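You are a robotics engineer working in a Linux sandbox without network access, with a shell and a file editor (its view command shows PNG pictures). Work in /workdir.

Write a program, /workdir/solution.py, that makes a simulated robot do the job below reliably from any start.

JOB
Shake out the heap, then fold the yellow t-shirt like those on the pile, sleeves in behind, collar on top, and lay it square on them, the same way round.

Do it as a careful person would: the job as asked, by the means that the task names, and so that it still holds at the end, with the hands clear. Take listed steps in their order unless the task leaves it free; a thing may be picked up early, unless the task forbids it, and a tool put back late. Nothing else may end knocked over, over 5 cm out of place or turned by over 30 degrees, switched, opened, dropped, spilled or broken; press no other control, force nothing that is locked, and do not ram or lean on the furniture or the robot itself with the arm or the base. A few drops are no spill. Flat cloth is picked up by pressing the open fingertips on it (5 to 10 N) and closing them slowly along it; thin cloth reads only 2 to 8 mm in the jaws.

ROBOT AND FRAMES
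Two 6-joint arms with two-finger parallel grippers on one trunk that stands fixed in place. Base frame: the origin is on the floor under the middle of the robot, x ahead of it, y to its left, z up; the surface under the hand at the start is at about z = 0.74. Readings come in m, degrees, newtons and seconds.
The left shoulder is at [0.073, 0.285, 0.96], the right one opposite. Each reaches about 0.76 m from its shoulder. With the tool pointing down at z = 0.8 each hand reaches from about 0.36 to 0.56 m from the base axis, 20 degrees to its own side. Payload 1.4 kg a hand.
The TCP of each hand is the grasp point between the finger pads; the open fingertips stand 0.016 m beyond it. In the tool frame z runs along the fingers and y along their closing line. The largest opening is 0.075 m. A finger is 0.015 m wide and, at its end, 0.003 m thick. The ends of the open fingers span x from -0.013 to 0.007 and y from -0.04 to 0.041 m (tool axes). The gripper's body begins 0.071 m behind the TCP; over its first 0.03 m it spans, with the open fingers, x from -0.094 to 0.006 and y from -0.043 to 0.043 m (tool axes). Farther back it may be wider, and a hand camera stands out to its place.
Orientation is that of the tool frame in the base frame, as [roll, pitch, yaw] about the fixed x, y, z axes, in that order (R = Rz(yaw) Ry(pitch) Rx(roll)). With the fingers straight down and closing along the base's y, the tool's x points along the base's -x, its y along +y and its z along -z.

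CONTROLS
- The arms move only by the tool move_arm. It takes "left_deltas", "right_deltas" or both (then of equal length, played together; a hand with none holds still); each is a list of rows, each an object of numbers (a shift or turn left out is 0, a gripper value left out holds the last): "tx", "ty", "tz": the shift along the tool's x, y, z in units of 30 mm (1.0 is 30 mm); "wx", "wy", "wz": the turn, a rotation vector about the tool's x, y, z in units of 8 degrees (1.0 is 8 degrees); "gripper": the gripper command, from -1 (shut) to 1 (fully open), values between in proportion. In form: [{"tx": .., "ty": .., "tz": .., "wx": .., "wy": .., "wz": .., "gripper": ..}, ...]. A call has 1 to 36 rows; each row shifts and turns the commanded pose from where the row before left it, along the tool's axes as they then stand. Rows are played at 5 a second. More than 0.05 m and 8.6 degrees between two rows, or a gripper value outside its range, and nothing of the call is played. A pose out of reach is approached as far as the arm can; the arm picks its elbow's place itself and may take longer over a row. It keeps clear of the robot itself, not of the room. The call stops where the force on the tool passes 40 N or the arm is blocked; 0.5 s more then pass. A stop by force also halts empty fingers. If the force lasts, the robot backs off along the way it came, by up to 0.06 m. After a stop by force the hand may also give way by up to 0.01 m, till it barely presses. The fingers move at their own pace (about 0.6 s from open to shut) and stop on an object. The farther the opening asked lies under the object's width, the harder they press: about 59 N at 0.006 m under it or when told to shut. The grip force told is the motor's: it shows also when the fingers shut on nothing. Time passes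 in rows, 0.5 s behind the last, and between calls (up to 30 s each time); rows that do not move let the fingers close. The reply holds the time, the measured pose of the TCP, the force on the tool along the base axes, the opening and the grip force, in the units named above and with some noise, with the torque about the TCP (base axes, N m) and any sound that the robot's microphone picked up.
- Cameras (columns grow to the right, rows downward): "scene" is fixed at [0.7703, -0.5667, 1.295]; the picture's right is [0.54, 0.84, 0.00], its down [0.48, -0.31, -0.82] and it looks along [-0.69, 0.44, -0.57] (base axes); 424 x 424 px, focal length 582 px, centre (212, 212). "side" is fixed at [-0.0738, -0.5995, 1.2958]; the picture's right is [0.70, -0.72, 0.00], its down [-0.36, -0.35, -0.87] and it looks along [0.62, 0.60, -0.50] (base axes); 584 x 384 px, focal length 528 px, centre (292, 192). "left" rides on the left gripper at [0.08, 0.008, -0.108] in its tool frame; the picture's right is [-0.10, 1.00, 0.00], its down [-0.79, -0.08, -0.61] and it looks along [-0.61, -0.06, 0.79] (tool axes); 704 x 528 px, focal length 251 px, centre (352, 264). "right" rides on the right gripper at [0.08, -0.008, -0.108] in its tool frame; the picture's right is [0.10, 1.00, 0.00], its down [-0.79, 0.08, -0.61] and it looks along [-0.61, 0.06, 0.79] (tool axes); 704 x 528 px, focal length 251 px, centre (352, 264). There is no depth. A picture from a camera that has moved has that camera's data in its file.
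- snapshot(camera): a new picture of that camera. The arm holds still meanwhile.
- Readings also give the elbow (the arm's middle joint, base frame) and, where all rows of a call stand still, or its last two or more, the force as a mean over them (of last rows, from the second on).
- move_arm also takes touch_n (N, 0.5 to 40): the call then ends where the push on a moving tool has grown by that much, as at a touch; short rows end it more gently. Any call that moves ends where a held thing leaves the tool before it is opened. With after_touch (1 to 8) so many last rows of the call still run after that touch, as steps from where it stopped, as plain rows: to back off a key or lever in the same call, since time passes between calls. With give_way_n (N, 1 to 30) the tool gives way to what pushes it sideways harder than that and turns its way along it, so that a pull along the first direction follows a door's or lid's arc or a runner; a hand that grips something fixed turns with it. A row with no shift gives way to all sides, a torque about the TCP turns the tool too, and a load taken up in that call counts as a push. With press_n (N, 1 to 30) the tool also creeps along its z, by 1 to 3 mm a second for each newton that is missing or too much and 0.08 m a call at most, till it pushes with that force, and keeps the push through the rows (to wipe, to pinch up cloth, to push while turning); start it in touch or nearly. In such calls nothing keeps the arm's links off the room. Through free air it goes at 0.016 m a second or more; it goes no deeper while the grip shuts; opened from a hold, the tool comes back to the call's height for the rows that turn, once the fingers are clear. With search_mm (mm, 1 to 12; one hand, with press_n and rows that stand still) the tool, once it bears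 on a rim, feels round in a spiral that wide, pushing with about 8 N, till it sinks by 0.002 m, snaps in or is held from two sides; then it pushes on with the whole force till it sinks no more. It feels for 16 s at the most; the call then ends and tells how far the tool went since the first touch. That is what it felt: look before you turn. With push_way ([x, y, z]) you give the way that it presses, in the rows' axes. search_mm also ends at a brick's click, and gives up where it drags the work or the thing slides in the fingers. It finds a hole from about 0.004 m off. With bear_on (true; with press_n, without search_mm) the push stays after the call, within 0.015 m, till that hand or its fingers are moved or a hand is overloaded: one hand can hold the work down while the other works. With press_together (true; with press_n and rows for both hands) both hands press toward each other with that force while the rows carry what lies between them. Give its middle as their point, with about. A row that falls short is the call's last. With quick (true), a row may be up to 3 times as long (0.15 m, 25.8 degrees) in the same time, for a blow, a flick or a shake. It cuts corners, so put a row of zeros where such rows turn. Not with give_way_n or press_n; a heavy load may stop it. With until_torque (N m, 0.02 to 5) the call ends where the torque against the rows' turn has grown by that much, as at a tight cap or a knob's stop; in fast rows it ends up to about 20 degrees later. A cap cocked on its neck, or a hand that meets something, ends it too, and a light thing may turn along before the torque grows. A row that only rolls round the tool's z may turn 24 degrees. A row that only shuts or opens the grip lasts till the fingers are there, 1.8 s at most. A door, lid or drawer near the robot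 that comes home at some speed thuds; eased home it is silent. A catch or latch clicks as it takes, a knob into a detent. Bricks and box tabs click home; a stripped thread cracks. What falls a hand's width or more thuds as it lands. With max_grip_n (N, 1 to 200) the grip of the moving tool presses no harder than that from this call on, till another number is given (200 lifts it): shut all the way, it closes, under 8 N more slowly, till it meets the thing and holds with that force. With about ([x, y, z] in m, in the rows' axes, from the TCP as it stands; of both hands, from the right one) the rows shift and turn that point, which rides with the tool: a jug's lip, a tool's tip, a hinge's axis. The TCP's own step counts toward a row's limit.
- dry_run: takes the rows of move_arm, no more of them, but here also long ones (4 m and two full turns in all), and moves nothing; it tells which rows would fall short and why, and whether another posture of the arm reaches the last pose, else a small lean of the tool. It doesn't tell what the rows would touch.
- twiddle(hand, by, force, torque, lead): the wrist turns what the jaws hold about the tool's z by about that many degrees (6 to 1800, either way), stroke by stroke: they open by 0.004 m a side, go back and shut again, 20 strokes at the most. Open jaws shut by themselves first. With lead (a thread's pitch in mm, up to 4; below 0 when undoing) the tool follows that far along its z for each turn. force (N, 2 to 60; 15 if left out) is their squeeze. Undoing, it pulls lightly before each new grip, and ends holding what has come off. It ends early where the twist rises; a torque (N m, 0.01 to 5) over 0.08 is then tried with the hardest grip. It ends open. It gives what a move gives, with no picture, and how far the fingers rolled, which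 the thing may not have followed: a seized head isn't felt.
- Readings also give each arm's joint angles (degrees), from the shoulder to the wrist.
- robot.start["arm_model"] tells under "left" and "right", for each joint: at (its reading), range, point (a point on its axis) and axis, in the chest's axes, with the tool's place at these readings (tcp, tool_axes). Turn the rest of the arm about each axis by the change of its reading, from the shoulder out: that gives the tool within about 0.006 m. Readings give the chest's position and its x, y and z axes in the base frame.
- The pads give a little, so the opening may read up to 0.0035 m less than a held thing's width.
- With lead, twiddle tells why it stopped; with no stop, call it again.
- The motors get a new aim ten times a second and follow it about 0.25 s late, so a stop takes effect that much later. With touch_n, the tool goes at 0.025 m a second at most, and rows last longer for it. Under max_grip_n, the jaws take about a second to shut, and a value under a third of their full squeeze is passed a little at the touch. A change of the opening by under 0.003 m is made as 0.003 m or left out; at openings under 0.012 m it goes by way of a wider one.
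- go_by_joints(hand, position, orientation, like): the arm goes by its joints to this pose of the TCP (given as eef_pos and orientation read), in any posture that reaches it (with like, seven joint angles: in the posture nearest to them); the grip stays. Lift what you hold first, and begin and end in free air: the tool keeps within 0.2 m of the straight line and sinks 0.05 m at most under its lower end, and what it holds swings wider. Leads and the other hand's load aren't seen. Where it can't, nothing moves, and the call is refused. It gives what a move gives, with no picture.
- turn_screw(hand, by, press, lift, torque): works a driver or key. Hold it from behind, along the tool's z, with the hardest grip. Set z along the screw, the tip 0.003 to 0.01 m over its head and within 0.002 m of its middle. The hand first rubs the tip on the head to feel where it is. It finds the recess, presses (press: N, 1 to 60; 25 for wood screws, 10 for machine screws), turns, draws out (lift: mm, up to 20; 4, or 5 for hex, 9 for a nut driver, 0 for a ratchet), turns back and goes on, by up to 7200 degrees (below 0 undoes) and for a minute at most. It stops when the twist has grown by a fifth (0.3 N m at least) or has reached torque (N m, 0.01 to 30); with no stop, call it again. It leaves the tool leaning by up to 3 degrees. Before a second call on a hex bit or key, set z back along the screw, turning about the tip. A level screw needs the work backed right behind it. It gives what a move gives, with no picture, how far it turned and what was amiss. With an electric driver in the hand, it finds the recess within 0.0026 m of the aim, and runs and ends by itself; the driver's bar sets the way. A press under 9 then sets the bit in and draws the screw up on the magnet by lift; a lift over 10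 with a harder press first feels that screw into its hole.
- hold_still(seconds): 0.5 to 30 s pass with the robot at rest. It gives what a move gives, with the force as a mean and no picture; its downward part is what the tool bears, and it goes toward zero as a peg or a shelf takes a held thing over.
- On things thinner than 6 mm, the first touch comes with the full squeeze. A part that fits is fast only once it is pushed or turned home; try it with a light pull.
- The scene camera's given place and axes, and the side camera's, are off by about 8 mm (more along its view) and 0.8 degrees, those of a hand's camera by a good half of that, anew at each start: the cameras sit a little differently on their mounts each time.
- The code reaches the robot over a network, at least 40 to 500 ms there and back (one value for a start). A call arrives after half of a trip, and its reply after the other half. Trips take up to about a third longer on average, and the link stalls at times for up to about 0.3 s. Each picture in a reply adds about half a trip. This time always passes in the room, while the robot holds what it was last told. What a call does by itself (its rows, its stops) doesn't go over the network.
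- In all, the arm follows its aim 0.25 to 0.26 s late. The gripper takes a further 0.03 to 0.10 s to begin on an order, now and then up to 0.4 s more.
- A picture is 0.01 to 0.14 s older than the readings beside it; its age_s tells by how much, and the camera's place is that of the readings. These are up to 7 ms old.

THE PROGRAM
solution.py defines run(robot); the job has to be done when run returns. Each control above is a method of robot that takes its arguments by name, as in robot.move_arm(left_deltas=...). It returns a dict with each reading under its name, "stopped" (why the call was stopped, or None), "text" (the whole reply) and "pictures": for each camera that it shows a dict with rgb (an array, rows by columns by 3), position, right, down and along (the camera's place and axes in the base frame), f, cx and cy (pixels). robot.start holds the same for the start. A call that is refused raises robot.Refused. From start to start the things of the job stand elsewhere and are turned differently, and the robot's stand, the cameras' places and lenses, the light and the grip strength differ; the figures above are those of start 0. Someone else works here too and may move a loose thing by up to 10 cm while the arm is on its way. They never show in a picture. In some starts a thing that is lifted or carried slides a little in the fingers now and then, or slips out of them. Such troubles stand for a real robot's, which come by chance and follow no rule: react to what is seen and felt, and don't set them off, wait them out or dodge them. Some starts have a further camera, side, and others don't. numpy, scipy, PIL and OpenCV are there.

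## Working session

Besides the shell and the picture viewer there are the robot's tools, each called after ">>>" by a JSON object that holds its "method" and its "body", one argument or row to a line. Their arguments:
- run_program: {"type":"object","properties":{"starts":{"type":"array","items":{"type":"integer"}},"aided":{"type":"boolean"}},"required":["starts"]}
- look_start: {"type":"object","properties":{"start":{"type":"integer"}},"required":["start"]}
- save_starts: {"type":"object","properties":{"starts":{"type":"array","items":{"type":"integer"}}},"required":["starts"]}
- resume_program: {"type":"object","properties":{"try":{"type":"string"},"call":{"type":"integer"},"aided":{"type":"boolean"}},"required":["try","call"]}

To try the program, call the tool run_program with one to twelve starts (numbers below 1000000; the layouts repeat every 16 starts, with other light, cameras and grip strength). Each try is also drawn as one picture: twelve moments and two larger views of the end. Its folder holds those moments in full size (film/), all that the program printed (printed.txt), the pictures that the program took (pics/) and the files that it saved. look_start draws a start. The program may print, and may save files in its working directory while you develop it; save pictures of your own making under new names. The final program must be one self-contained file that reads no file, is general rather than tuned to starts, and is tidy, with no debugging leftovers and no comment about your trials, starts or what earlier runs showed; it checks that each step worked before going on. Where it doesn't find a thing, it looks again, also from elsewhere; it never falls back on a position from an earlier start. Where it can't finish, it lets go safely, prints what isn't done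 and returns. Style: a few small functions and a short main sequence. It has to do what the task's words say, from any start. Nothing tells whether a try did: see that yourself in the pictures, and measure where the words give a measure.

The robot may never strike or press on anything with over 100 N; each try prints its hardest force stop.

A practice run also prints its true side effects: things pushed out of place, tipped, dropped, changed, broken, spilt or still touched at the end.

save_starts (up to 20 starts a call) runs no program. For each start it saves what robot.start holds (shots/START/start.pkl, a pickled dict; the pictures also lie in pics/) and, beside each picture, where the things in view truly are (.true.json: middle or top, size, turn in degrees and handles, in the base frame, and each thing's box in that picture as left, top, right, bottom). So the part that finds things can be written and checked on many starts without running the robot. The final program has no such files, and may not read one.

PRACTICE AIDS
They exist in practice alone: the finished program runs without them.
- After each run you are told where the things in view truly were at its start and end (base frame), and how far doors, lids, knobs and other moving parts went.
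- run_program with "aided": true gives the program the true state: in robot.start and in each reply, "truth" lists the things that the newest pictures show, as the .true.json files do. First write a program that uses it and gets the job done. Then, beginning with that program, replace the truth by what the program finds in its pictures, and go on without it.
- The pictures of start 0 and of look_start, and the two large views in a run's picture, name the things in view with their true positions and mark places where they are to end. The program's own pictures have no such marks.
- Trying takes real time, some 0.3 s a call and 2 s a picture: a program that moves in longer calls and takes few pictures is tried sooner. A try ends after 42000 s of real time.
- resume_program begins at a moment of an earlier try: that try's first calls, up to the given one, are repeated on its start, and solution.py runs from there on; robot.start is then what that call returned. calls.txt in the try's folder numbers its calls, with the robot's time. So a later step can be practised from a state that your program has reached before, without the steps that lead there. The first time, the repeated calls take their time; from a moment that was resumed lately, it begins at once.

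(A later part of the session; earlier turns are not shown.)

View /workdir/dev/m1.png

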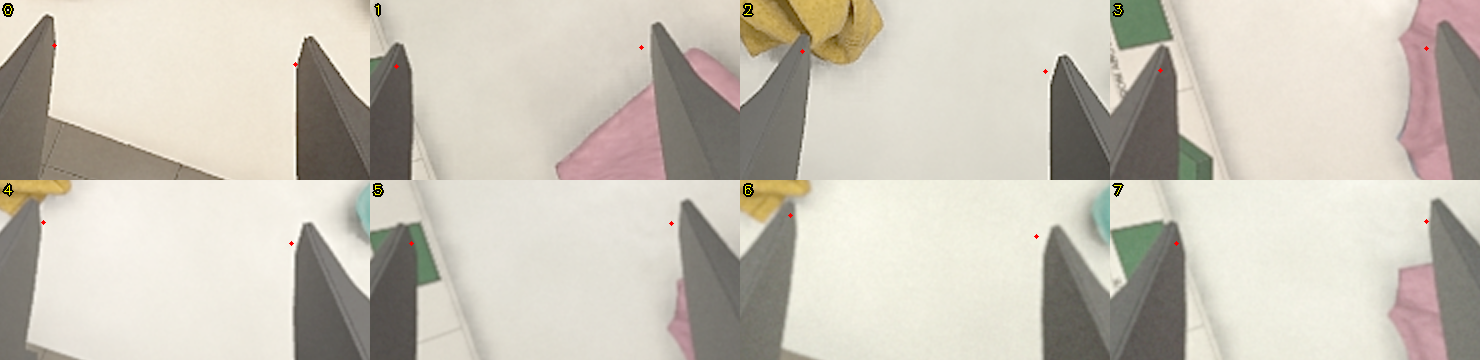

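```bash
cd /workdir && ls && wc -l src/* dev/*.py && cat mk.sh
```

```text
dev
mk.sh
old
pics
runs
shots
solution.py
src
start0
    15 src/a_head.py
   186 src/b_arm.py
    80 src/c_calib.py
   156 src/d_see.py
   177 src/e_scene.py
   146 src/f_handle.py
   132 src/g_job.py
    73 dev/ba.py
    33 dev/base.py
    19 dev/calls.py
    29 dev/dbg.py
    59 dev/dry.py
     5 dev/edit.py
    83 dev/exp2.py
    35 dev/exp3.py
    19 dev/exp4.py
    37 dev/exp5.py
    39 dev/exp6.py
    38 dev/exp7.py
    44 dev/exp_cal.py
    17 dev/face.py
    20 dev/face2.py
    13 dev/fitarm.py
    39 dev/fitarm2.py
    46 dev/fitbody.py
    34 dev/fitbody2.py
    27 dev/fitm.py
    12 dev/hires.py
    15 dev/mont.py
    20 dev/ortho0.py
    32 dev/rowsdata.py
    19 dev/show.py
    17 dev/stops.py
    28 dev/tcal.py
    30 dev/viewsearch.py
  1774 total
#!/bin/sh
cd /workdir; cat src/[a-g]_*.py dev/dbg.py dev/$1.py > solution.py
```

```bash
cd /workdir && cat src/a_head.py src/b_arm.py src/c_calib.py
```

```text
"""Shake out a crumpled t-shirt, fold it and lay it on the pile of folded ones."""
import itertools
from collections import namedtuple

import cv2
import numpy as np
from scipy.ndimage import distance_transform_edt, map_coordinates
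from scipy.optimize import least_squares
from scipy.spatial import cKDTree
from scipy.spatial.transform import Rotation

cv2.setNumThreads(1)

HANDS = ("left", "right")
TABLE = 0.74


# ---------------------------------------------------------------- the arms
# A pose is [x, y, z, tilt, side, roll]: the point between the fingertips, the outward tilt
# of the hand in the plane of its arm, and the angles of the last two joints.

SHOULDER = {"left": np.array([0.06, 0.3, 0.96]), "right": np.array([0.06, -0.3, 0.96])}
DOWN = np.diag([-1.0, 1.0, -1.0])
UPPER_ARM, FOREARM, FOREARM_BEND = 0.264, 0.2522, 13.76
TCP_TO_TIP, WRIST_TO_TIP = np.array([-0.003, 0.0, 0.016]), np.array([0.041, 0.0, 0.182])
JOINT_LOW = np.array([-140, -80, 28, -84, -80, -113])
JOINT_HIGH = np.array([140, 112, 165, 84, 80, 113])


def turn(axis, degrees):
    c, s = np.cos(np.radians(degrees)), np.sin(np.radians(degrees))
    return np.array({"x": [[1, 0, 0], [0, c, -s], [0, s, c]],
                     "y": [[c, 0, s], [0, 1, 0], [-s, 0, c]],
                     "z": [[c, -s, 0], [s, c, 0], [0, 0, 1]]}[axis])


def heading(v):
    return np.degrees(np.arctan2(v[1], v[0]))


def links(q):
    """Upper arm, forearm and hand as vectors in the arm's plane, and the tool's axes."""
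    wrist = turn("y", q[1] + q[2] + q[3] - 180)
    axes = wrist @ turn("x", q[4]) @ turn("z", q[5]) @ DOWN
    return (turn("y", q[1])[:, 2] * UPPER_ARM, turn("y", q[1] + q[2] - FOREARM_BEND)[:, 2] * FOREARM,
            axes @ WRIST_TO_TIP - 0.074 * wrist[:, 2], axes)


def tool_at(hand, q):
    upper, fore, rest, axes = links(q)
    plane = turn("z", q[0])
    return SHOULDER[hand] + plane @ (upper + fore + rest + [0.02, 0, 0]), plane @ axes


def sag(q):
    """How far the joints give under the arm's weight, in degrees."""
    upper, fore, rest = (v[0] for v in links(q)[:3])
    return np.array([0, 1.05 * upper + 0.67 * fore + 0.3 * rest, 0.67 * fore + 0.3 * rest, 1.6 * rest, 0, 0])


def joints_for(hand, pose):
    """Joint angles for a pose; an arm that is too short for it comes out overstretched."""
    tilt, side, roll = pose[3:]
    rest = links([0, 0, 0, 180 - tilt, side, roll])[2]
    x, y, z = pose[:3] - SHOULDER[hand]
    out = np.sqrt(max(x * x + y * y - rest[1] ** 2, 1e-6))
    r, z = out - 0.02 - rest[0], z - rest[2]
    straight = (r * r + z * z - UPPER_ARM ** 2 - FOREARM ** 2) / (2 * UPPER_ARM * FOREARM)
    elbow = np.arccos(np.clip(straight, -1, 1)) - max(straight - 1, 0)
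    q1 = heading([z, r]) - heading([UPPER_ARM + FOREARM * np.cos(elbow), FOREARM * np.sin(elbow)])
    q2 = np.degrees(elbow) + FOREARM_BEND
    return np.array([heading([x, y]) - heading([out, rest[1]]), q1, q2, 180 - tilt - q1 - q2, side, roll])


def pose_of(hand, position, axes):
    plane = turn("z", -heading(position - axes @ WRIST_TO_TIP - SHOULDER[hand])) @ axes
    tilt, side = heading([-plane[2, 2], plane[0, 2]]), np.degrees(np.arcsin(plane[1, 2]))
    roll = heading(((turn("y", -tilt) @ turn("x", side)).T @ plane @ DOWN)[:, 0])
    return np.array([*position, tilt, side, roll])


def in_reach(hand, pose):
    q = joints_for(hand, pose)
    return bool(np.all((q > JOINT_LOW) & (q < JOINT_HIGH)))


def within_reach(hand, pose):
    """The pose, with the hand tilted just as far as the arm needs."""
    tilted = (pose + np.array([0, 0, 0, more, 0, 0]) for more in sorted(range(-30, 50), key=abs))
    return next((one for one in tilted if in_reach(hand, one)), np.array(pose, float))


View = namedtuple("View", "rgb place axes f centre")


class Interrupted(Exception):
    """A move was stopped, or a step did not have its effect."""


class Rig:
    """The robot, moved and read in true coordinates."""

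    def __init__(self, robot):
        self.robot, self.reading = robot, robot.start
        self.errors = {hand: np.zeros(12) for hand in HANDS}   # joint zeros, camera shift, camera turn
        self.opening = {hand: 0.075 for hand in HANDS}
        self.command, self.pose, self.mount = {}, {}, {}
        for hand in HANDS:
            self.take_over(hand)
            self.mount[hand] = None

    def read_tool(self, hand):
        axes = Rotation.from_euler("xyz", self.reading[hand + "_orientation"], degrees=True).as_matrix()
        return self.reading[hand + "_eef_pos"] + axes @ TCP_TO_TIP, axes

    def read_joints(self, hand):
        return joints_for(hand, pose_of(hand, *self.read_tool(hand)))

    def true_tool(self, hand):
        q = self.read_joints(hand)
        return tool_at(hand, q + sag(q) + self.errors[hand][:6])

    def width(self, hand):
        return self.reading[hand + "_gripper_width"]

    def take_over(self, hand):
        """Go on from where the hand has got to."""
        self.command[hand] = self.read_tool(hand)
        self.pose[hand] = pose_of(hand, *self.true_tool(hand))

    def command_for(self, hand, pose):
        q = joints_for(hand, within_reach(hand, pose))
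        return tool_at(hand, q - sag(q) - self.errors[hand][:6])

    def rows_to(self, step, quick):
        """Rows for one step, for both hands, as many as its speed and the robot's limits ask for."""
        goal = {hand: within_reach(hand, step[hand]) if hand in step else self.pose[hand] for hand in HANDS}
        opening = {hand: step.get(hand + "_opening", self.opening[hand]) for hand in HANDS}
        farthest = max(np.linalg.norm(goal[hand][:3] - self.pose[hand][:3]) for hand in HANDS)
        least = max(step.get("rows", 1), int(np.ceil(farthest / (0.2 * step.get("speed", 0.7 if quick else 0.24)))))
        for count in range(least, least + 40):
            rows, ends, fits = {hand: [] for hand in HANDS}, dict(self.command), True
            for hand, part in itertools.product(HANDS, np.arange(1, count + 1) / count):
                here, axes = ends[hand]
                if hand in step:
                    ends[hand] = self.command_for(hand, self.pose[hand] + part * (goal[hand] - self.pose[hand]))
                shift = (axes.T @ (ends[hand][0] - ends[hand][1] @ TCP_TO_TIP - here) + TCP_TO_TIP) / 0.03
                spin = Rotation.from_matrix(axes.T @ ends[hand][1]).as_rotvec(degrees=True) / 8
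                grip = (self.opening[hand] + part * (opening[hand] - self.opening[hand])) / 0.0375 - 1
                if "rows" not in step:
                    grip = opening[hand] / 0.0375 - 1
                fits &= max(np.linalg.norm(shift) / 1.65, np.linalg.norm(spin) / 1.06) < (3 if quick else 1)
                rows[hand].append(dict(zip(("tx", "ty", "tz", "wx", "wy", "wz", "gripper"),
                                           map(float, [*shift, *spin, np.clip(grip, -1, 1)]))))
            if fits:
                self.command, self.pose, self.opening = ends, goal, opening
                return rows
        raise Interrupted("no smooth way to that pose")

    def move(self, *steps, quick=False):
        """Play steps such as dict(left=pose, right_opening=0.04, speed=0.1) one after the other."""
        parts = [self.rows_to(step, quick) for step in steps]
        rows = {hand: sum((part[hand] for part in parts), []) for hand in HANDS}
        for first in range(0, len(rows["left"]), 36):
            self.reading = self.robot.move_arm(**{hand + "_deltas": rows[hand][first:first + 36] for hand in HANDS},
                                               **({"quick": True} if quick else {}))
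            short = [line for line in self.reading["text"].splitlines() if "out of reach" in line]
            if self.reading["stopped"] or short:
                for hand in HANDS:
                    self.take_over(hand)
                raise Interrupted(self.reading["stopped"] or short[0])
        if max(np.linalg.norm(self.read_tool(hand)[0] - self.command[hand][0]) for hand in HANDS) > 0.045:
            for hand in HANDS:
                self.take_over(hand)
            raise Interrupted("a hand did not get to its place")

    def wait(self, seconds):
        self.reading = self.robot.hold_still(seconds=seconds)

    def snapshot(self, hand):
        """A picture with the joint angles and the camera's nominal place on the hand."""
        picture = self.robot.snapshot(camera=hand)["pictures"][hand]
        position, axes = self.read_tool(hand)
        if self.mount[hand] is None:
            camera = np.stack([picture[key] for key in ("right", "down", "along")], 1)
            self.mount[hand] = axes.T @ (picture["position"] - position), Rotation.from_matrix(axes.T @ camera).as_matrix()
        return hand, self.read_joints(hand), picture

    def camera(self, hand, q, errors):
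        position, axes = tool_at(hand, q + sag(q) + errors[:6])
        place, camera = self.mount[hand]
        return (position + axes @ (place + errors[6:9]),
                axes @ Rotation.from_rotvec(errors[9:], degrees=True).as_matrix() @ camera)

    def view(self, shot):
        hand, q, picture = shot
        return View(picture["rgb"], *self.camera(hand, q, self.errors[hand]), picture["f"],
                    np.array([picture["cx"], picture["cy"]]) - 0.5)

    def see(self, hand):
        return self.view(self.snapshot(hand))


# ---------------------------------------------------------------- self-calibration

ERROR_SPREAD = np.array([1.5, 0.4, 0.4, 2, 2, 2.5] + [0.004] * 3 + [0.3] * 3)
GRIPPER_OUTLINE = np.array([[-0.33, -0.24], [-0.9, 0.3], [-0.62, 0.8], [-0.5, 1.1], [0.5, 1.1], [0.62, 0.8],
                            [0.9, 0.3], [0.33, -0.24], [0.13, -0.2], [0.13, 0.25], [-0.13, 0.25], [-0.13, -0.2]])


def gripper_mask(view):
    """The part of a hand camera's picture that its own open gripper may cover."""
    mask = np.zeros(view.rgb.shape[:2], np.uint8)
    return cv2.fillPoly(mask, [np.int32(GRIPPER_OUTLINE * view.f + view.centre)], 1) > 0


def landmarks(view):
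    grey = cv2.cvtColor(view.rgb, cv2.COLOR_RGB2GRAY)
    sift = cv2.SIFT_create(1200, contrastThreshold=0.02, enable_precise_upscale=True)
    points, looks = sift.detectAndCompute(grey, np.uint8(~gripper_mask(view)))
    if len(points) < 2:
        return np.zeros((2, 2)), np.zeros((2, 128), np.float32)
    return (np.array([p.pt for p in points]) - view.centre) / view.f, np.sqrt(looks / looks.sum(1, keepdims=True))


def shared_rays(a, b, most=60):
    """Rays to the landmarks that two pictures share."""
    distance = np.sqrt(np.maximum(2 - 2 * a[1] @ b[1].T, 0))
    best, nearest = distance.argmin(1), np.partition(distance, 1, axis=1)
    sure = (nearest[:, 0] < 0.75 * nearest[:, 1]) & (distance.argmin(0)[best] == np.arange(len(best)))
    pairs = np.hstack([a[0][sure], b[0][best[sure]]])
    if len(pairs) < 15:
        return pairs[:0]
    fitting = cv2.findEssentialMat(pairs[:, :2].copy(), pairs[:, 2:].copy(), np.eye(3), cv2.RANSAC, 0.999, 0.004)[1]
    if fitting is None or fitting.sum() < 12:
        return pairs[:0]
    return np.random.default_rng(0).permutation(pairs[fitting.ravel() > 0])[:most]


def fit_errors(rig, shots):
    """Find the joint zeros and camera mounts under which the rays of all pictures meet."""
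    marks = [landmarks(rig.view(shot)) for shot in shots]
    found = [(i, j, shared_rays(marks[i], marks[j])) for i, j in itertools.combinations(range(len(shots)), 2)]
    first, second = (np.concatenate([np.full(len(f[2]), f[k]) for f in found]) for k in (0, 1))
    pairs = np.vstack([f[2] for f in found])
    rays = [np.c_[pairs[:, k:k + 2], np.ones(len(pairs))] for k in (0, 2)]

    def misses(x, scale):
        errors = dict(zip(HANDS, x.reshape(2, 12) * ERROR_SPREAD))
        places, axes = map(np.array, zip(*(rig.camera(hand, q, errors[hand]) for hand, q, _ in shots)))
        a, b = np.einsum("nij,nj->ni", axes[first], rays[0]), np.einsum("nij,nj->ni", axes[second], rays[1])
        base = places[second] - places[first]
        across_a, across_b = np.cross(base, a), np.cross(base, b)
        miss = (across_a * b).sum(1) / np.sqrt((across_a ** 2 + across_b ** 2).sum(1)) / scale
        return np.r_[0.3 * miss / np.sqrt(1 + miss ** 2 / 4), x]

    x = np.zeros(24)
    for scale in (0.03, 0.008, 0.002):
        x = least_squares(misses, x, args=(scale,), max_nfev=8).x
    rig.errors = dict(zip(HANDS, x.reshape(2, 12) * ERROR_SPREAD))
    return int(np.sum(np.abs(misses(x, 0.002)[:-24]) < 0.4))


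SURVEY = [([0.31, 0.30, 1.19, 55, 0, -30], [0.31, -0.30, 1.19, 55, 0, 0]),
          ([0.44, 0.02, 0.955, 15, 0, 50], [0.42, -0.42, 0.955, 10, 0, 55]),
          ([0.27, -0.05, 0.915, 20, -15, 70], [0.27, -0.50, 0.915, 20, -15, 60]),
          ([0.43, 0.11, 1.14, 40, -25, 20], [0.43, -0.275, 1.14, 40, -25, 20]),
          ([0.28, 0.225, 0.905, 10, 20, -30], [0.29, -0.165, 0.925, 10, 20, -30]),
          ([0.475, 0.25, 0.905, 25, 15, -55], [0.475, -0.145, 0.945, 30, 15, -55]),
          ([0.27, 0.06, 1.135, 27, 11, -110], [0.30, -0.425, 1.115, 22, 26, -110])]


def calibrate(rig):
    shots = [rig.snapshot(hand) for hand in HANDS]
    for poses in SURVEY:
        rig.move(dict(zip(HANDS, poses)))
        shots += [rig.snapshot(hand) for hand in HANDS]
    agreeing = fit_errors(rig, shots)
    for hand in HANDS:
        rig.pose[hand] = pose_of(hand, *rig.true_tool(hand))
    return agreeing
```

```bash
cd /workdir && cat src/d_see.py src/e_scene.py
```

```text
# ---------------------------------------------------------------- seeing
# Places on the table are complex numbers x + iy. Pictures are redrawn as maps of the table top,
# whose rows run along x and whose columns run along y.

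CELL, MAP_CORNER, MAP_SHAPE = 0.002, -0.8j, (400, 620)
MAP = MAP_CORNER + CELL * (np.arange(MAP_SHAPE[0])[:, None] + 1j * np.arange(MAP_SHAPE[1]))


def towards(degrees):
    return np.exp(1j * np.radians(degrees))


def read_map(values, places):
    cells = (np.asarray(places) - MAP_CORNER) / CELL
    return map_coordinates(values, [cells.real, cells.imag], np.float32, order=1, mode="nearest")


def disc(diameter):
    return cv2.getStructuringElement(cv2.MORPH_ELLIPSE, (2 * round(diameter / CELL / 2) + 1,) * 2)


def largest_patch(mask):
    count, labels, stats, _ = cv2.connectedComponentsWithStats(np.uint8(mask), connectivity=4)
    return labels == 1 + stats[1:, cv2.CC_STAT_AREA].argmax() if count > 1 else np.zeros(mask.shape, bool)


def yellow(rgb):
    hue, saturation, value = cv2.split(cv2.cvtColor(cv2.GaussianBlur(rgb, (3, 3), 0), cv2.COLOR_RGB2HSV))
    return (hue >= 11) & (hue <= 29) & (saturation > 135) & (value > 25)


def pink(rgb):
    red, green, blue = cv2.split(np.log(cv2.GaussianBlur(np.float32(rgb), (3, 3), 0) + 8))
    return (red - green > 0.2) & (red + blue - 2 * green > 0.3) & (red > 4)


def table_map(view, height=TABLE + 0.003):
    """The picture as seen from above at this height, and where the table is really in sight."""
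    seen = np.float32((np.dstack([MAP.real, MAP.imag, np.full(MAP_SHAPE, height)]) - view.place) @ view.axes)
    pixels = np.float32(view.f * seen[..., :2] / np.maximum(seen[..., 2:], 1e-3) + view.centre)
    free = np.uint8(~gripper_mask(view) | (view.rgb.max(2) > 110) | yellow(view.rgb) | pink(view.rgb))
    free = cv2.erode(free, np.ones((5, 5)))
    return cv2.remap(view.rgb, pixels, None, cv2.INTER_LINEAR), cv2.remap(free, pixels, None, cv2.INTER_NEAREST) > 0


def mosaic(maps):
    """One map out of several, each filling the gaps of those before it."""
    whole = np.zeros(MAP_SHAPE + (3,), np.uint8)
    for rgb, seen in maps[::-1]:
        whole[seen] = rgb[seen]
    return whole


def bare_table(rgb, seen):
    """The plain, pale ground round the shirt, with the shirt's own place."""
    light = np.log(cv2.GaussianBlur(np.float32(rgb), (0, 0), 1.2) + 8)
    even = cv2.morphologyEx(light, cv2.MORPH_GRADIENT, np.ones((5, 5))).max(2) < 0.12
    plain = cv2.morphologyEx(np.uint8(seen & even & (np.ptp(light, axis=2) < 0.4) & (rgb.max(2) > 90)),
                             cv2.MORPH_OPEN, disc(0.05))
    return largest_patch(plain | cv2.dilate(np.uint8(largest_patch(yellow(rgb) & seen)), disc(0.05)))


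def trace(corners, step=0.004):
    """Evenly spaced points along a line that runs anticlockwise, over their outward normals."""
    length = np.r_[0, np.cumsum(abs(np.diff(corners)))]
    along = np.arange(step / 2, length[-1], step)
    ahead = np.interp(along + step, length, corners) - np.interp(along - step, length, corners)
    return np.array([np.interp(along, length, corners), -1j * ahead / np.maximum(abs(ahead), 1e-9)])


def outline(mask):
    contours = cv2.findContours(np.uint8(mask), cv2.RETR_EXTERNAL, cv2.CHAIN_APPROX_NONE)[0]
    columns, rows = max(contours, key=len)[:, 0].T
    corners = np.convolve(np.pad(MAP[rows, columns], (2, 3), "wrap"), np.ones(5) / 5, "valid")
    points, normals = trace(corners, 0.003)
    return np.array([points + normals * CELL / 2, normals])


class Fit(namedtuple("Fit", "origin way share")):
    """Where a pattern lies and points, and what share of it was found there."""

    def at(self, points):
        return self.origin + self.way * points


def match(edge, pattern):
    """Lay a pattern, or a part of one, on an outline so that as much of it as possible coincides."""
    def spread(points, normals):
        return np.c_[points.real, points.imag, 0.012 * normals.real, 0.012 * normals.imag]

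    def guess(way):
        i, j = np.nonzero((edge[1, ::2, None] * np.conj(way * pattern[1, ::2])).real > 0.92)
        votes = edge[0, ::2][i] - way * pattern[0, ::2][j]
        low = edge[0].mean() - 0.6 - 0.6j
        tally = np.histogram2d((votes - low).real, (votes - low).imag, 200, [[0, 1.2]] * 2)[0]
        tally = cv2.GaussianBlur(tally, (0, 0), 1.0)
        return Fit(low + 0.006 * (complex(*np.unravel_index(tally.argmax(), tally.shape)) + 0.5 + 0.5j), way, tally.max())

    def refine(fit):
        for scale in np.geomspace(0.015, 0.005, 8):
            points = fit.at(pattern[0])
            distance, nearest = tree.query(spread(points, fit.way * pattern[1]))
            goals, normals = edge[:, nearest]
            weight, middle = 1 / (1 + (distance / scale) ** 2), points.mean()
            terms = (np.array([1 + 0 * points, 1j + 0 * points, 1j * (points - middle), goals - points]) * normals.conj()).real
            x, y, spin = np.linalg.lstsq((terms[:3] * weight).T, terms[3] * weight, rcond=0.003)[0]
            fit = Fit(middle + (fit.origin - middle) * np.exp(1j * spin) + x + 1j * y, fit.way * np.exp(1j * spin),
                      np.mean(1 / (1 + (distance / 0.01) ** 4)))
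        return fit

    tree = cKDTree(spread(*edge))
    guesses = sorted(map(guess, towards(np.arange(0, 360, 6))), key=lambda fit: -fit.share)
    return max(map(refine, guesses[:10]), key=lambda fit: fit.share)


# ---------------------------------------------------------------- the shirt's pattern
# From between the collar's tips; real parts point away from the hem, imaginary parts to the left.

NECK, SHOULDER_END, SLEEVE_END = -0.017 + 0.066j, -0.046 + 0.137j, -0.109 + 0.246j
CUFF_END, ARMPIT, HEM_END = -0.194 + 0.198j, -0.18 + 0.163j, -0.42 + 0.155j
COLLAR = [NECK.conjugate(), -0.052j, -0.009 - 0.03j, -0.011, -0.009 + 0.03j, 0.052j, NECK]
SLEEVE = [SHOULDER_END, SLEEVE_END, CUFF_END, ARMPIT]


def mirrored(corners):
    return list(np.conj(corners[::-1]))


def both_sides(side):
    return trace(mirrored(side) + COLLAR + side + [np.conj(side[-1])])


HALF_LENGTH, HALF_WIDTH = 0.215, 0.09
YOKE = trace([SHOULDER_END.conjugate()] + COLLAR + [SHOULDER_END])
FLANK = [-0.21 + 0.16j, -0.38 + 0.155j]
FLAT = np.hstack([YOKE, trace(FLANK), trace(mirrored(FLANK))])
LEFT_TOP = trace(COLLAR + SLEEVE)
RIGHT_TOP = trace(mirrored(SLEEVE) + COLLAR)
HEM = trace([HEM_END + 0.12 + 0.004j, HEM_END, HEM_END.conjugate(), HEM_END.conjugate() + 0.12 - 0.004j])
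STRIP_SIDE = [-0.027 + 1j * HALF_WIDTH, -0.38 + 1j * HALF_WIDTH]
STRIP = trace(mirrored(STRIP_SIDE) + COLLAR + STRIP_SIDE)
FOLDED = both_sides([-0.022 + 0.087j, -0.208 + 0.085j, -0.215 + 0.05j])


def neckline(rgb, shirt):
    """How much darker than the cloth round it the deep curve is that only the collar's front has."""
    light = np.log(cv2.GaussianBlur(np.float32(rgb[..., :2]).sum(2), (0, 0), 0.6) + 8)
    across = np.linspace(-0.046, 0.046, 48)
    outward = (30j * across - 1) / abs(30j * across - 1)
    shifts = np.arange(-0.012, 0.0125, 0.001)[:, None, None] + 1j * np.arange(-0.02, 0.021, 0.002)[:, None]
    curves = (15 * across ** 2 - 0.015 + 1j * across) * towards(np.array([[-8], [0], [8]])) - 0.05 + shifts[..., None]
    inner, on, outer = (read_map(light, shirt.at(curves + off * outward)).reshape(-1, 6, 8).mean(2)
                        for off in (-0.005, 0, 0.005))
    return np.sort((inner + outer) / 2 - on)[:, 1].max()


# ---------------------------------------------------------------- the table and what is on it

PILE_TOP = TABLE + 0.042
OVER_PILE = {"left": [0.27, 0.06, 1.135, 27, 11, -110], "right": [0.30, -0.425, 1.115, 22, 26, -110]}
OVER_SHIRT = [0.38, -0.04, 1.115, 28, -30, 105]
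PARKED = {"left": [0.3, 0.33, 1.05, 15, 0, 0], "right": [0.26, -0.55, 1.05, 15, 0, 0]}


def flat(position):
    return complex(*position[:2])


def unit(way):
    return way / abs(way)


def distance_to(mask):
    """Distance to a region of the map; below zero within it."""
    return CELL * (distance_transform_edt(~mask) - distance_transform_edt(mask))


class Scene:
    """What the hand cameras have shown of the table."""

    def __init__(self):
        self.bare, self.pile, self.obstacles = np.zeros(MAP_SHAPE, bool), None, []

    def look(self, rig, shift=(0, 0)):
        aside = np.r_[shift, 0, 0, 0, 0]
        rig.move(*travel(rig, self, {hand: OVER_PILE[hand] + aside for hand in HANDS}, 0.075))
        over_pile, right = rig.see("left"), rig.see("right")
        rig.move({"left": OVER_SHIRT + aside})
        self.update([right, rig.see("left"), over_pile])

    def update(self, views):
        self.views, self.maps = views, [table_map(view) for view in views]
        self.rgb = mosaic(self.maps)
        self.shirt = largest_patch(yellow(self.rgb))
        top = largest_patch(pink(mosaic([table_map(view, PILE_TOP - 0.007) for view in views[::-1]])))
        if top.sum() * CELL ** 2 > 0.028:
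            self.pile = match(outline(top), FOLDED)
        self.bare |= np.any([bare_table(*one) for one in self.maps], 0)
        beside = (MAP - self.pile.at(-0.107)) / self.pile.way
        self.to_pile = distance_to((abs(beside.real) < 0.115) & (abs(beside.imag) < 0.1))
        in_the_way = (cv2.morphologyEx(np.uint8(~self.bare), cv2.MORPH_OPEN, disc(0.02)) > 0) & (self.to_pile > 0.05)
        self.to_things = distance_to(in_the_way & (MAP.real > 0.3) & (MAP.imag < 0.25))
        to_edge = distance_to(in_the_way & (MAP.real <= 0.3))
        self.crowding = np.max([0 * to_edge, 0.015 - self.to_things, 0.4 * (0.01 - to_edge), 0.4 * (0.015 - self.to_pile)], 0)
        self.obstacles = [(self.to_pile, PILE_TOP, 0), (self.to_things, 1.0, 0.25)]

    def shows_front(self, shirt):
        return max(neckline(rgb, shirt) for rgb, _ in self.maps[:2]) > 0.028

    def edge_from(self, inside, way):
        """Where a line from within the shirt leaves it."""
        line = inside + way * np.arange(0, 0.3, 0.001)
        return line[np.argmax(read_map(np.float32(self.shirt), line) < 0.5)]

    def awkward(self, hand, places):
        """By how much places on the table lie too near or too far for a pinch of this hand."""
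        away = abs(places - flat(SHOULDER[hand]))
        return np.max([0 * away, away - 0.605, 0.17 - away, 2 * (0.205 - places.real),
                       2 * (0.04 - read_map(self.to_pile, places)), 0.04 - read_map(self.to_things, places)], 0)

    def best_place(self, shape, aim, touched, far):
        """Where a shape lies free, with its touched places handy and its far place within the left hand's reach."""
        origins = (np.arange(0.19, 0.355, 0.01)[:, None] + 1j * np.arange(-0.5, 0, 0.01)).reshape(-1, 1, 1)
        turns = np.arange(-30, 31, 5)[:, None]

        def at(points):
            return origins + towards(aim + turns) * np.atleast_1d(points)

        rim = trace(np.r_[shape, shape[0]], 0.06)[0]
        excess = [read_map(self.crowding, at(np.r_[rim, (rim[::2] + rim.mean()) / 2, rim.mean()])),
                  np.maximum(abs(at(far) - flat(SHOULDER["left"])) - 0.7, 0),
                  *(self.awkward(hand, at(touched[hand])) for hand in HANDS)]
        cost = sum((part ** 2).sum(2) for part in excess)
        cost += (0.0005 * turns.T) ** 2 + (0.05 * abs(origins[:, 0] - 0.22 + 0.2j)) ** 2
        i, j = np.unravel_index(cost.argmin(), cost.shape)
        return Fit(origins[i, 0, 0], towards(aim + turns[j, 0]), cost.min())


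# ---------------------------------------------------------------- postures
# Each arm is covered with balls (x, y, z, radius) in the axes of its upper arm, forearm, wrist and tool.

BALLS = [np.array(part) for part in (
    [[0, 0, 0.1, 0.06], [0, 0, 0.167, 0.057], [0, 0, 0.231, 0.07]],
    [[-0.06, 0, 0.033, 0.104], [0, 0, 0.14, 0.056], [-0.007, 0, 0.206, 0.058], [0.006, 0, 0.252, 0.063]],
    [[0.066, 0, -0.076, 0.047]],
    [[-0.012, 0, -0.025, 0.034], [-0.002, 0.03, -0.07, 0.019], [-0.002, -0.03, -0.07, 0.019], [-0.077, 0.024, -0.082, 0.026],
     [-0.077, -0.024, -0.082, 0.026], [-0.055, 0, -0.17, 0.042], [0.09, 0, -0.138, 0.019], [0.027, 0, -0.143, 0.021]])]
RADII = np.vstack(BALLS)[:, 3]
OF_HAND, BEHIND_FINGERS = slice(8, None), slice(9, None)


def balls(hand, q):
    upper, fore, rest, axes = links(q)
    frames = [(0, turn("y", q[1])), (upper, turn("y", q[1] + q[2] - FOREARM_BEND)),
              (upper + fore, turn("y", q[1] + q[2] + q[3] - 180)), (upper + fore + rest, axes)]
    centres = np.vstack([origin + part[:, :3] @ frame.T for part, (origin, frame) in zip(BALLS, frames)])
    return SHOULDER[hand] + (centres + [0.02, 0, 0]) @ turn("z", q[0]).T


def from_trunk(x, y, z):
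    """Distance from the beam that carries the arms, and from their two posts."""
    ahead, above = x - 0.159, abs(z - 0.83) - 0.027
    beam = np.linalg.norm(np.maximum([ahead, abs(y) - 0.44, above], 0), axis=0) + np.minimum(np.maximum(ahead, above), 0) * (abs(y) < 0.44)
    return np.minimum(beam, np.linalg.norm([x - 0.054, abs(y) - 0.3, np.maximum(z - 0.977, 0)], axis=0) - 0.06)


def strain(scene, joints):
    """By how much the arms go beyond their ranges, into each other and into the things around, in metres."""
    left, right = (balls(hand, joints[hand]) for hand in HANDS)
    between = np.linalg.norm(left[:, None] - right, axis=2) - RADII[:, None] - RADII
    trunk = from_trunk(*np.vstack([left[OF_HAND], right[OF_HAND]]).T) - np.tile(RADII[OF_HAND], 2)
    x, y, z = np.vstack([left[BEHIND_FINGERS], right[BEHIND_FINGERS]]).T
    things = [np.maximum(read_map(distance, x + 1j * y) + slope * (z - TABLE), z - top)
              for distance, top, slope in scene.obstacles]
    room = np.min(things + [z - TABLE - 0.01], 0) - np.tile(RADII[BEHIND_FINGERS], 2)
    beyond = [0.002 * (np.maximum(JOINT_LOW - q, q - JOINT_HIGH) + 1.5) for q in joints.values()]
    return np.maximum(0, np.concatenate([-0.014 - between.ravel(), 0.015 - trunk, 0.002 - room, *beyond]))


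def pointing(closing, lean=0):
    """Axes of a hand that closes along one way and leans from the vertical by a vector in degrees."""
    leaning = Rotation.from_rotvec([np.imag(lean), -np.real(lean), 0], degrees=True).as_matrix()
    return leaning @ turn("z", np.angle(closing, deg=True) - 90) @ DOWN


def postures(rig, scene, places, height, wanted, before=None):
    """Poses with the fingertips at these places and as near the wanted axes as the arms and the room allow.

    They follow on from the poses before; without those, they are for a pinch, with both fingertips level.
    """
    tips = {hand: np.array([place.real, place.imag, height]) for hand, place in places.items()}
    first = np.array([(before[hand] if before else within_reach(hand, pose_of(hand, tips[hand], wanted[hand])))[3:]
                      for hand in tips])

    def poses(change):
        return {hand: np.r_[tips[hand], angles] for hand, angles in zip(tips, first + change.reshape(-1, 3))}

    def misses(change):
        joints = {hand: joints_for(hand, pose) for hand, pose in {**rig.pose, **poses(change)}.items()}
        axes = np.array([tool_at(hand, joints[hand])[1] for hand in tips])
        return np.r_[300 * strain(scene, joints), 30 * (not before) * axes[:, 2, 1],
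                     (axes - [wanted[hand] for hand in tips]).ravel(), 0.008 * change]

    tried = []
    for tilt in (0, 25, -20):
        tried.append(least_squares(misses, np.tile([tilt, 0.0, 0.0], len(tips)), x_scale=15.0, max_nfev=30, xtol=1e-3, ftol=1e-3))
        found = min(tried, key=lambda one: one.cost)
        if np.abs(found.fun[:-12 * len(tips)]).max() < 1.5:
            break
    else:
        LOG(rig, 'strained', bool(before), np.round(list(places.values()), 3), round(height, 3), np.abs(found.fun).argmax(), np.abs(found.fun).max().round(1), found.x)
        if not before and np.abs(found.fun[:-12 * len(tips)]).max() > 3.5:
            raise Interrupted("out of reach")
    return poses(found.x)


def travel(rig, scene, goal, opening):
    """Steps that take empty hands to these poses: both at once, or one first if that keeps them clearer."""
    def tightness(route):
        worst, here = 0, rig.pose
        for stop in route:
            there = {**here, **stop}
            for part in np.linspace(0.1, 1, 10):
                poses = {hand: within_reach(hand, here[hand] + part * (there[hand] - here[hand])) for hand in HANDS}
                worst = max(worst, strain(scene, {hand: joints_for(hand, poses[hand]) for hand in HANDS}).max())
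            here = there
        return worst + 0.005 * len(route)

    routes = [[goal]] + [[{hand: poses[hand]}, goal] for poses in (goal, PARKED) for hand in goal]
    first, *rest = min(routes, key=tightness)
    return [{**first, **{hand + "_opening": opening for hand in goal}}, *rest]
```

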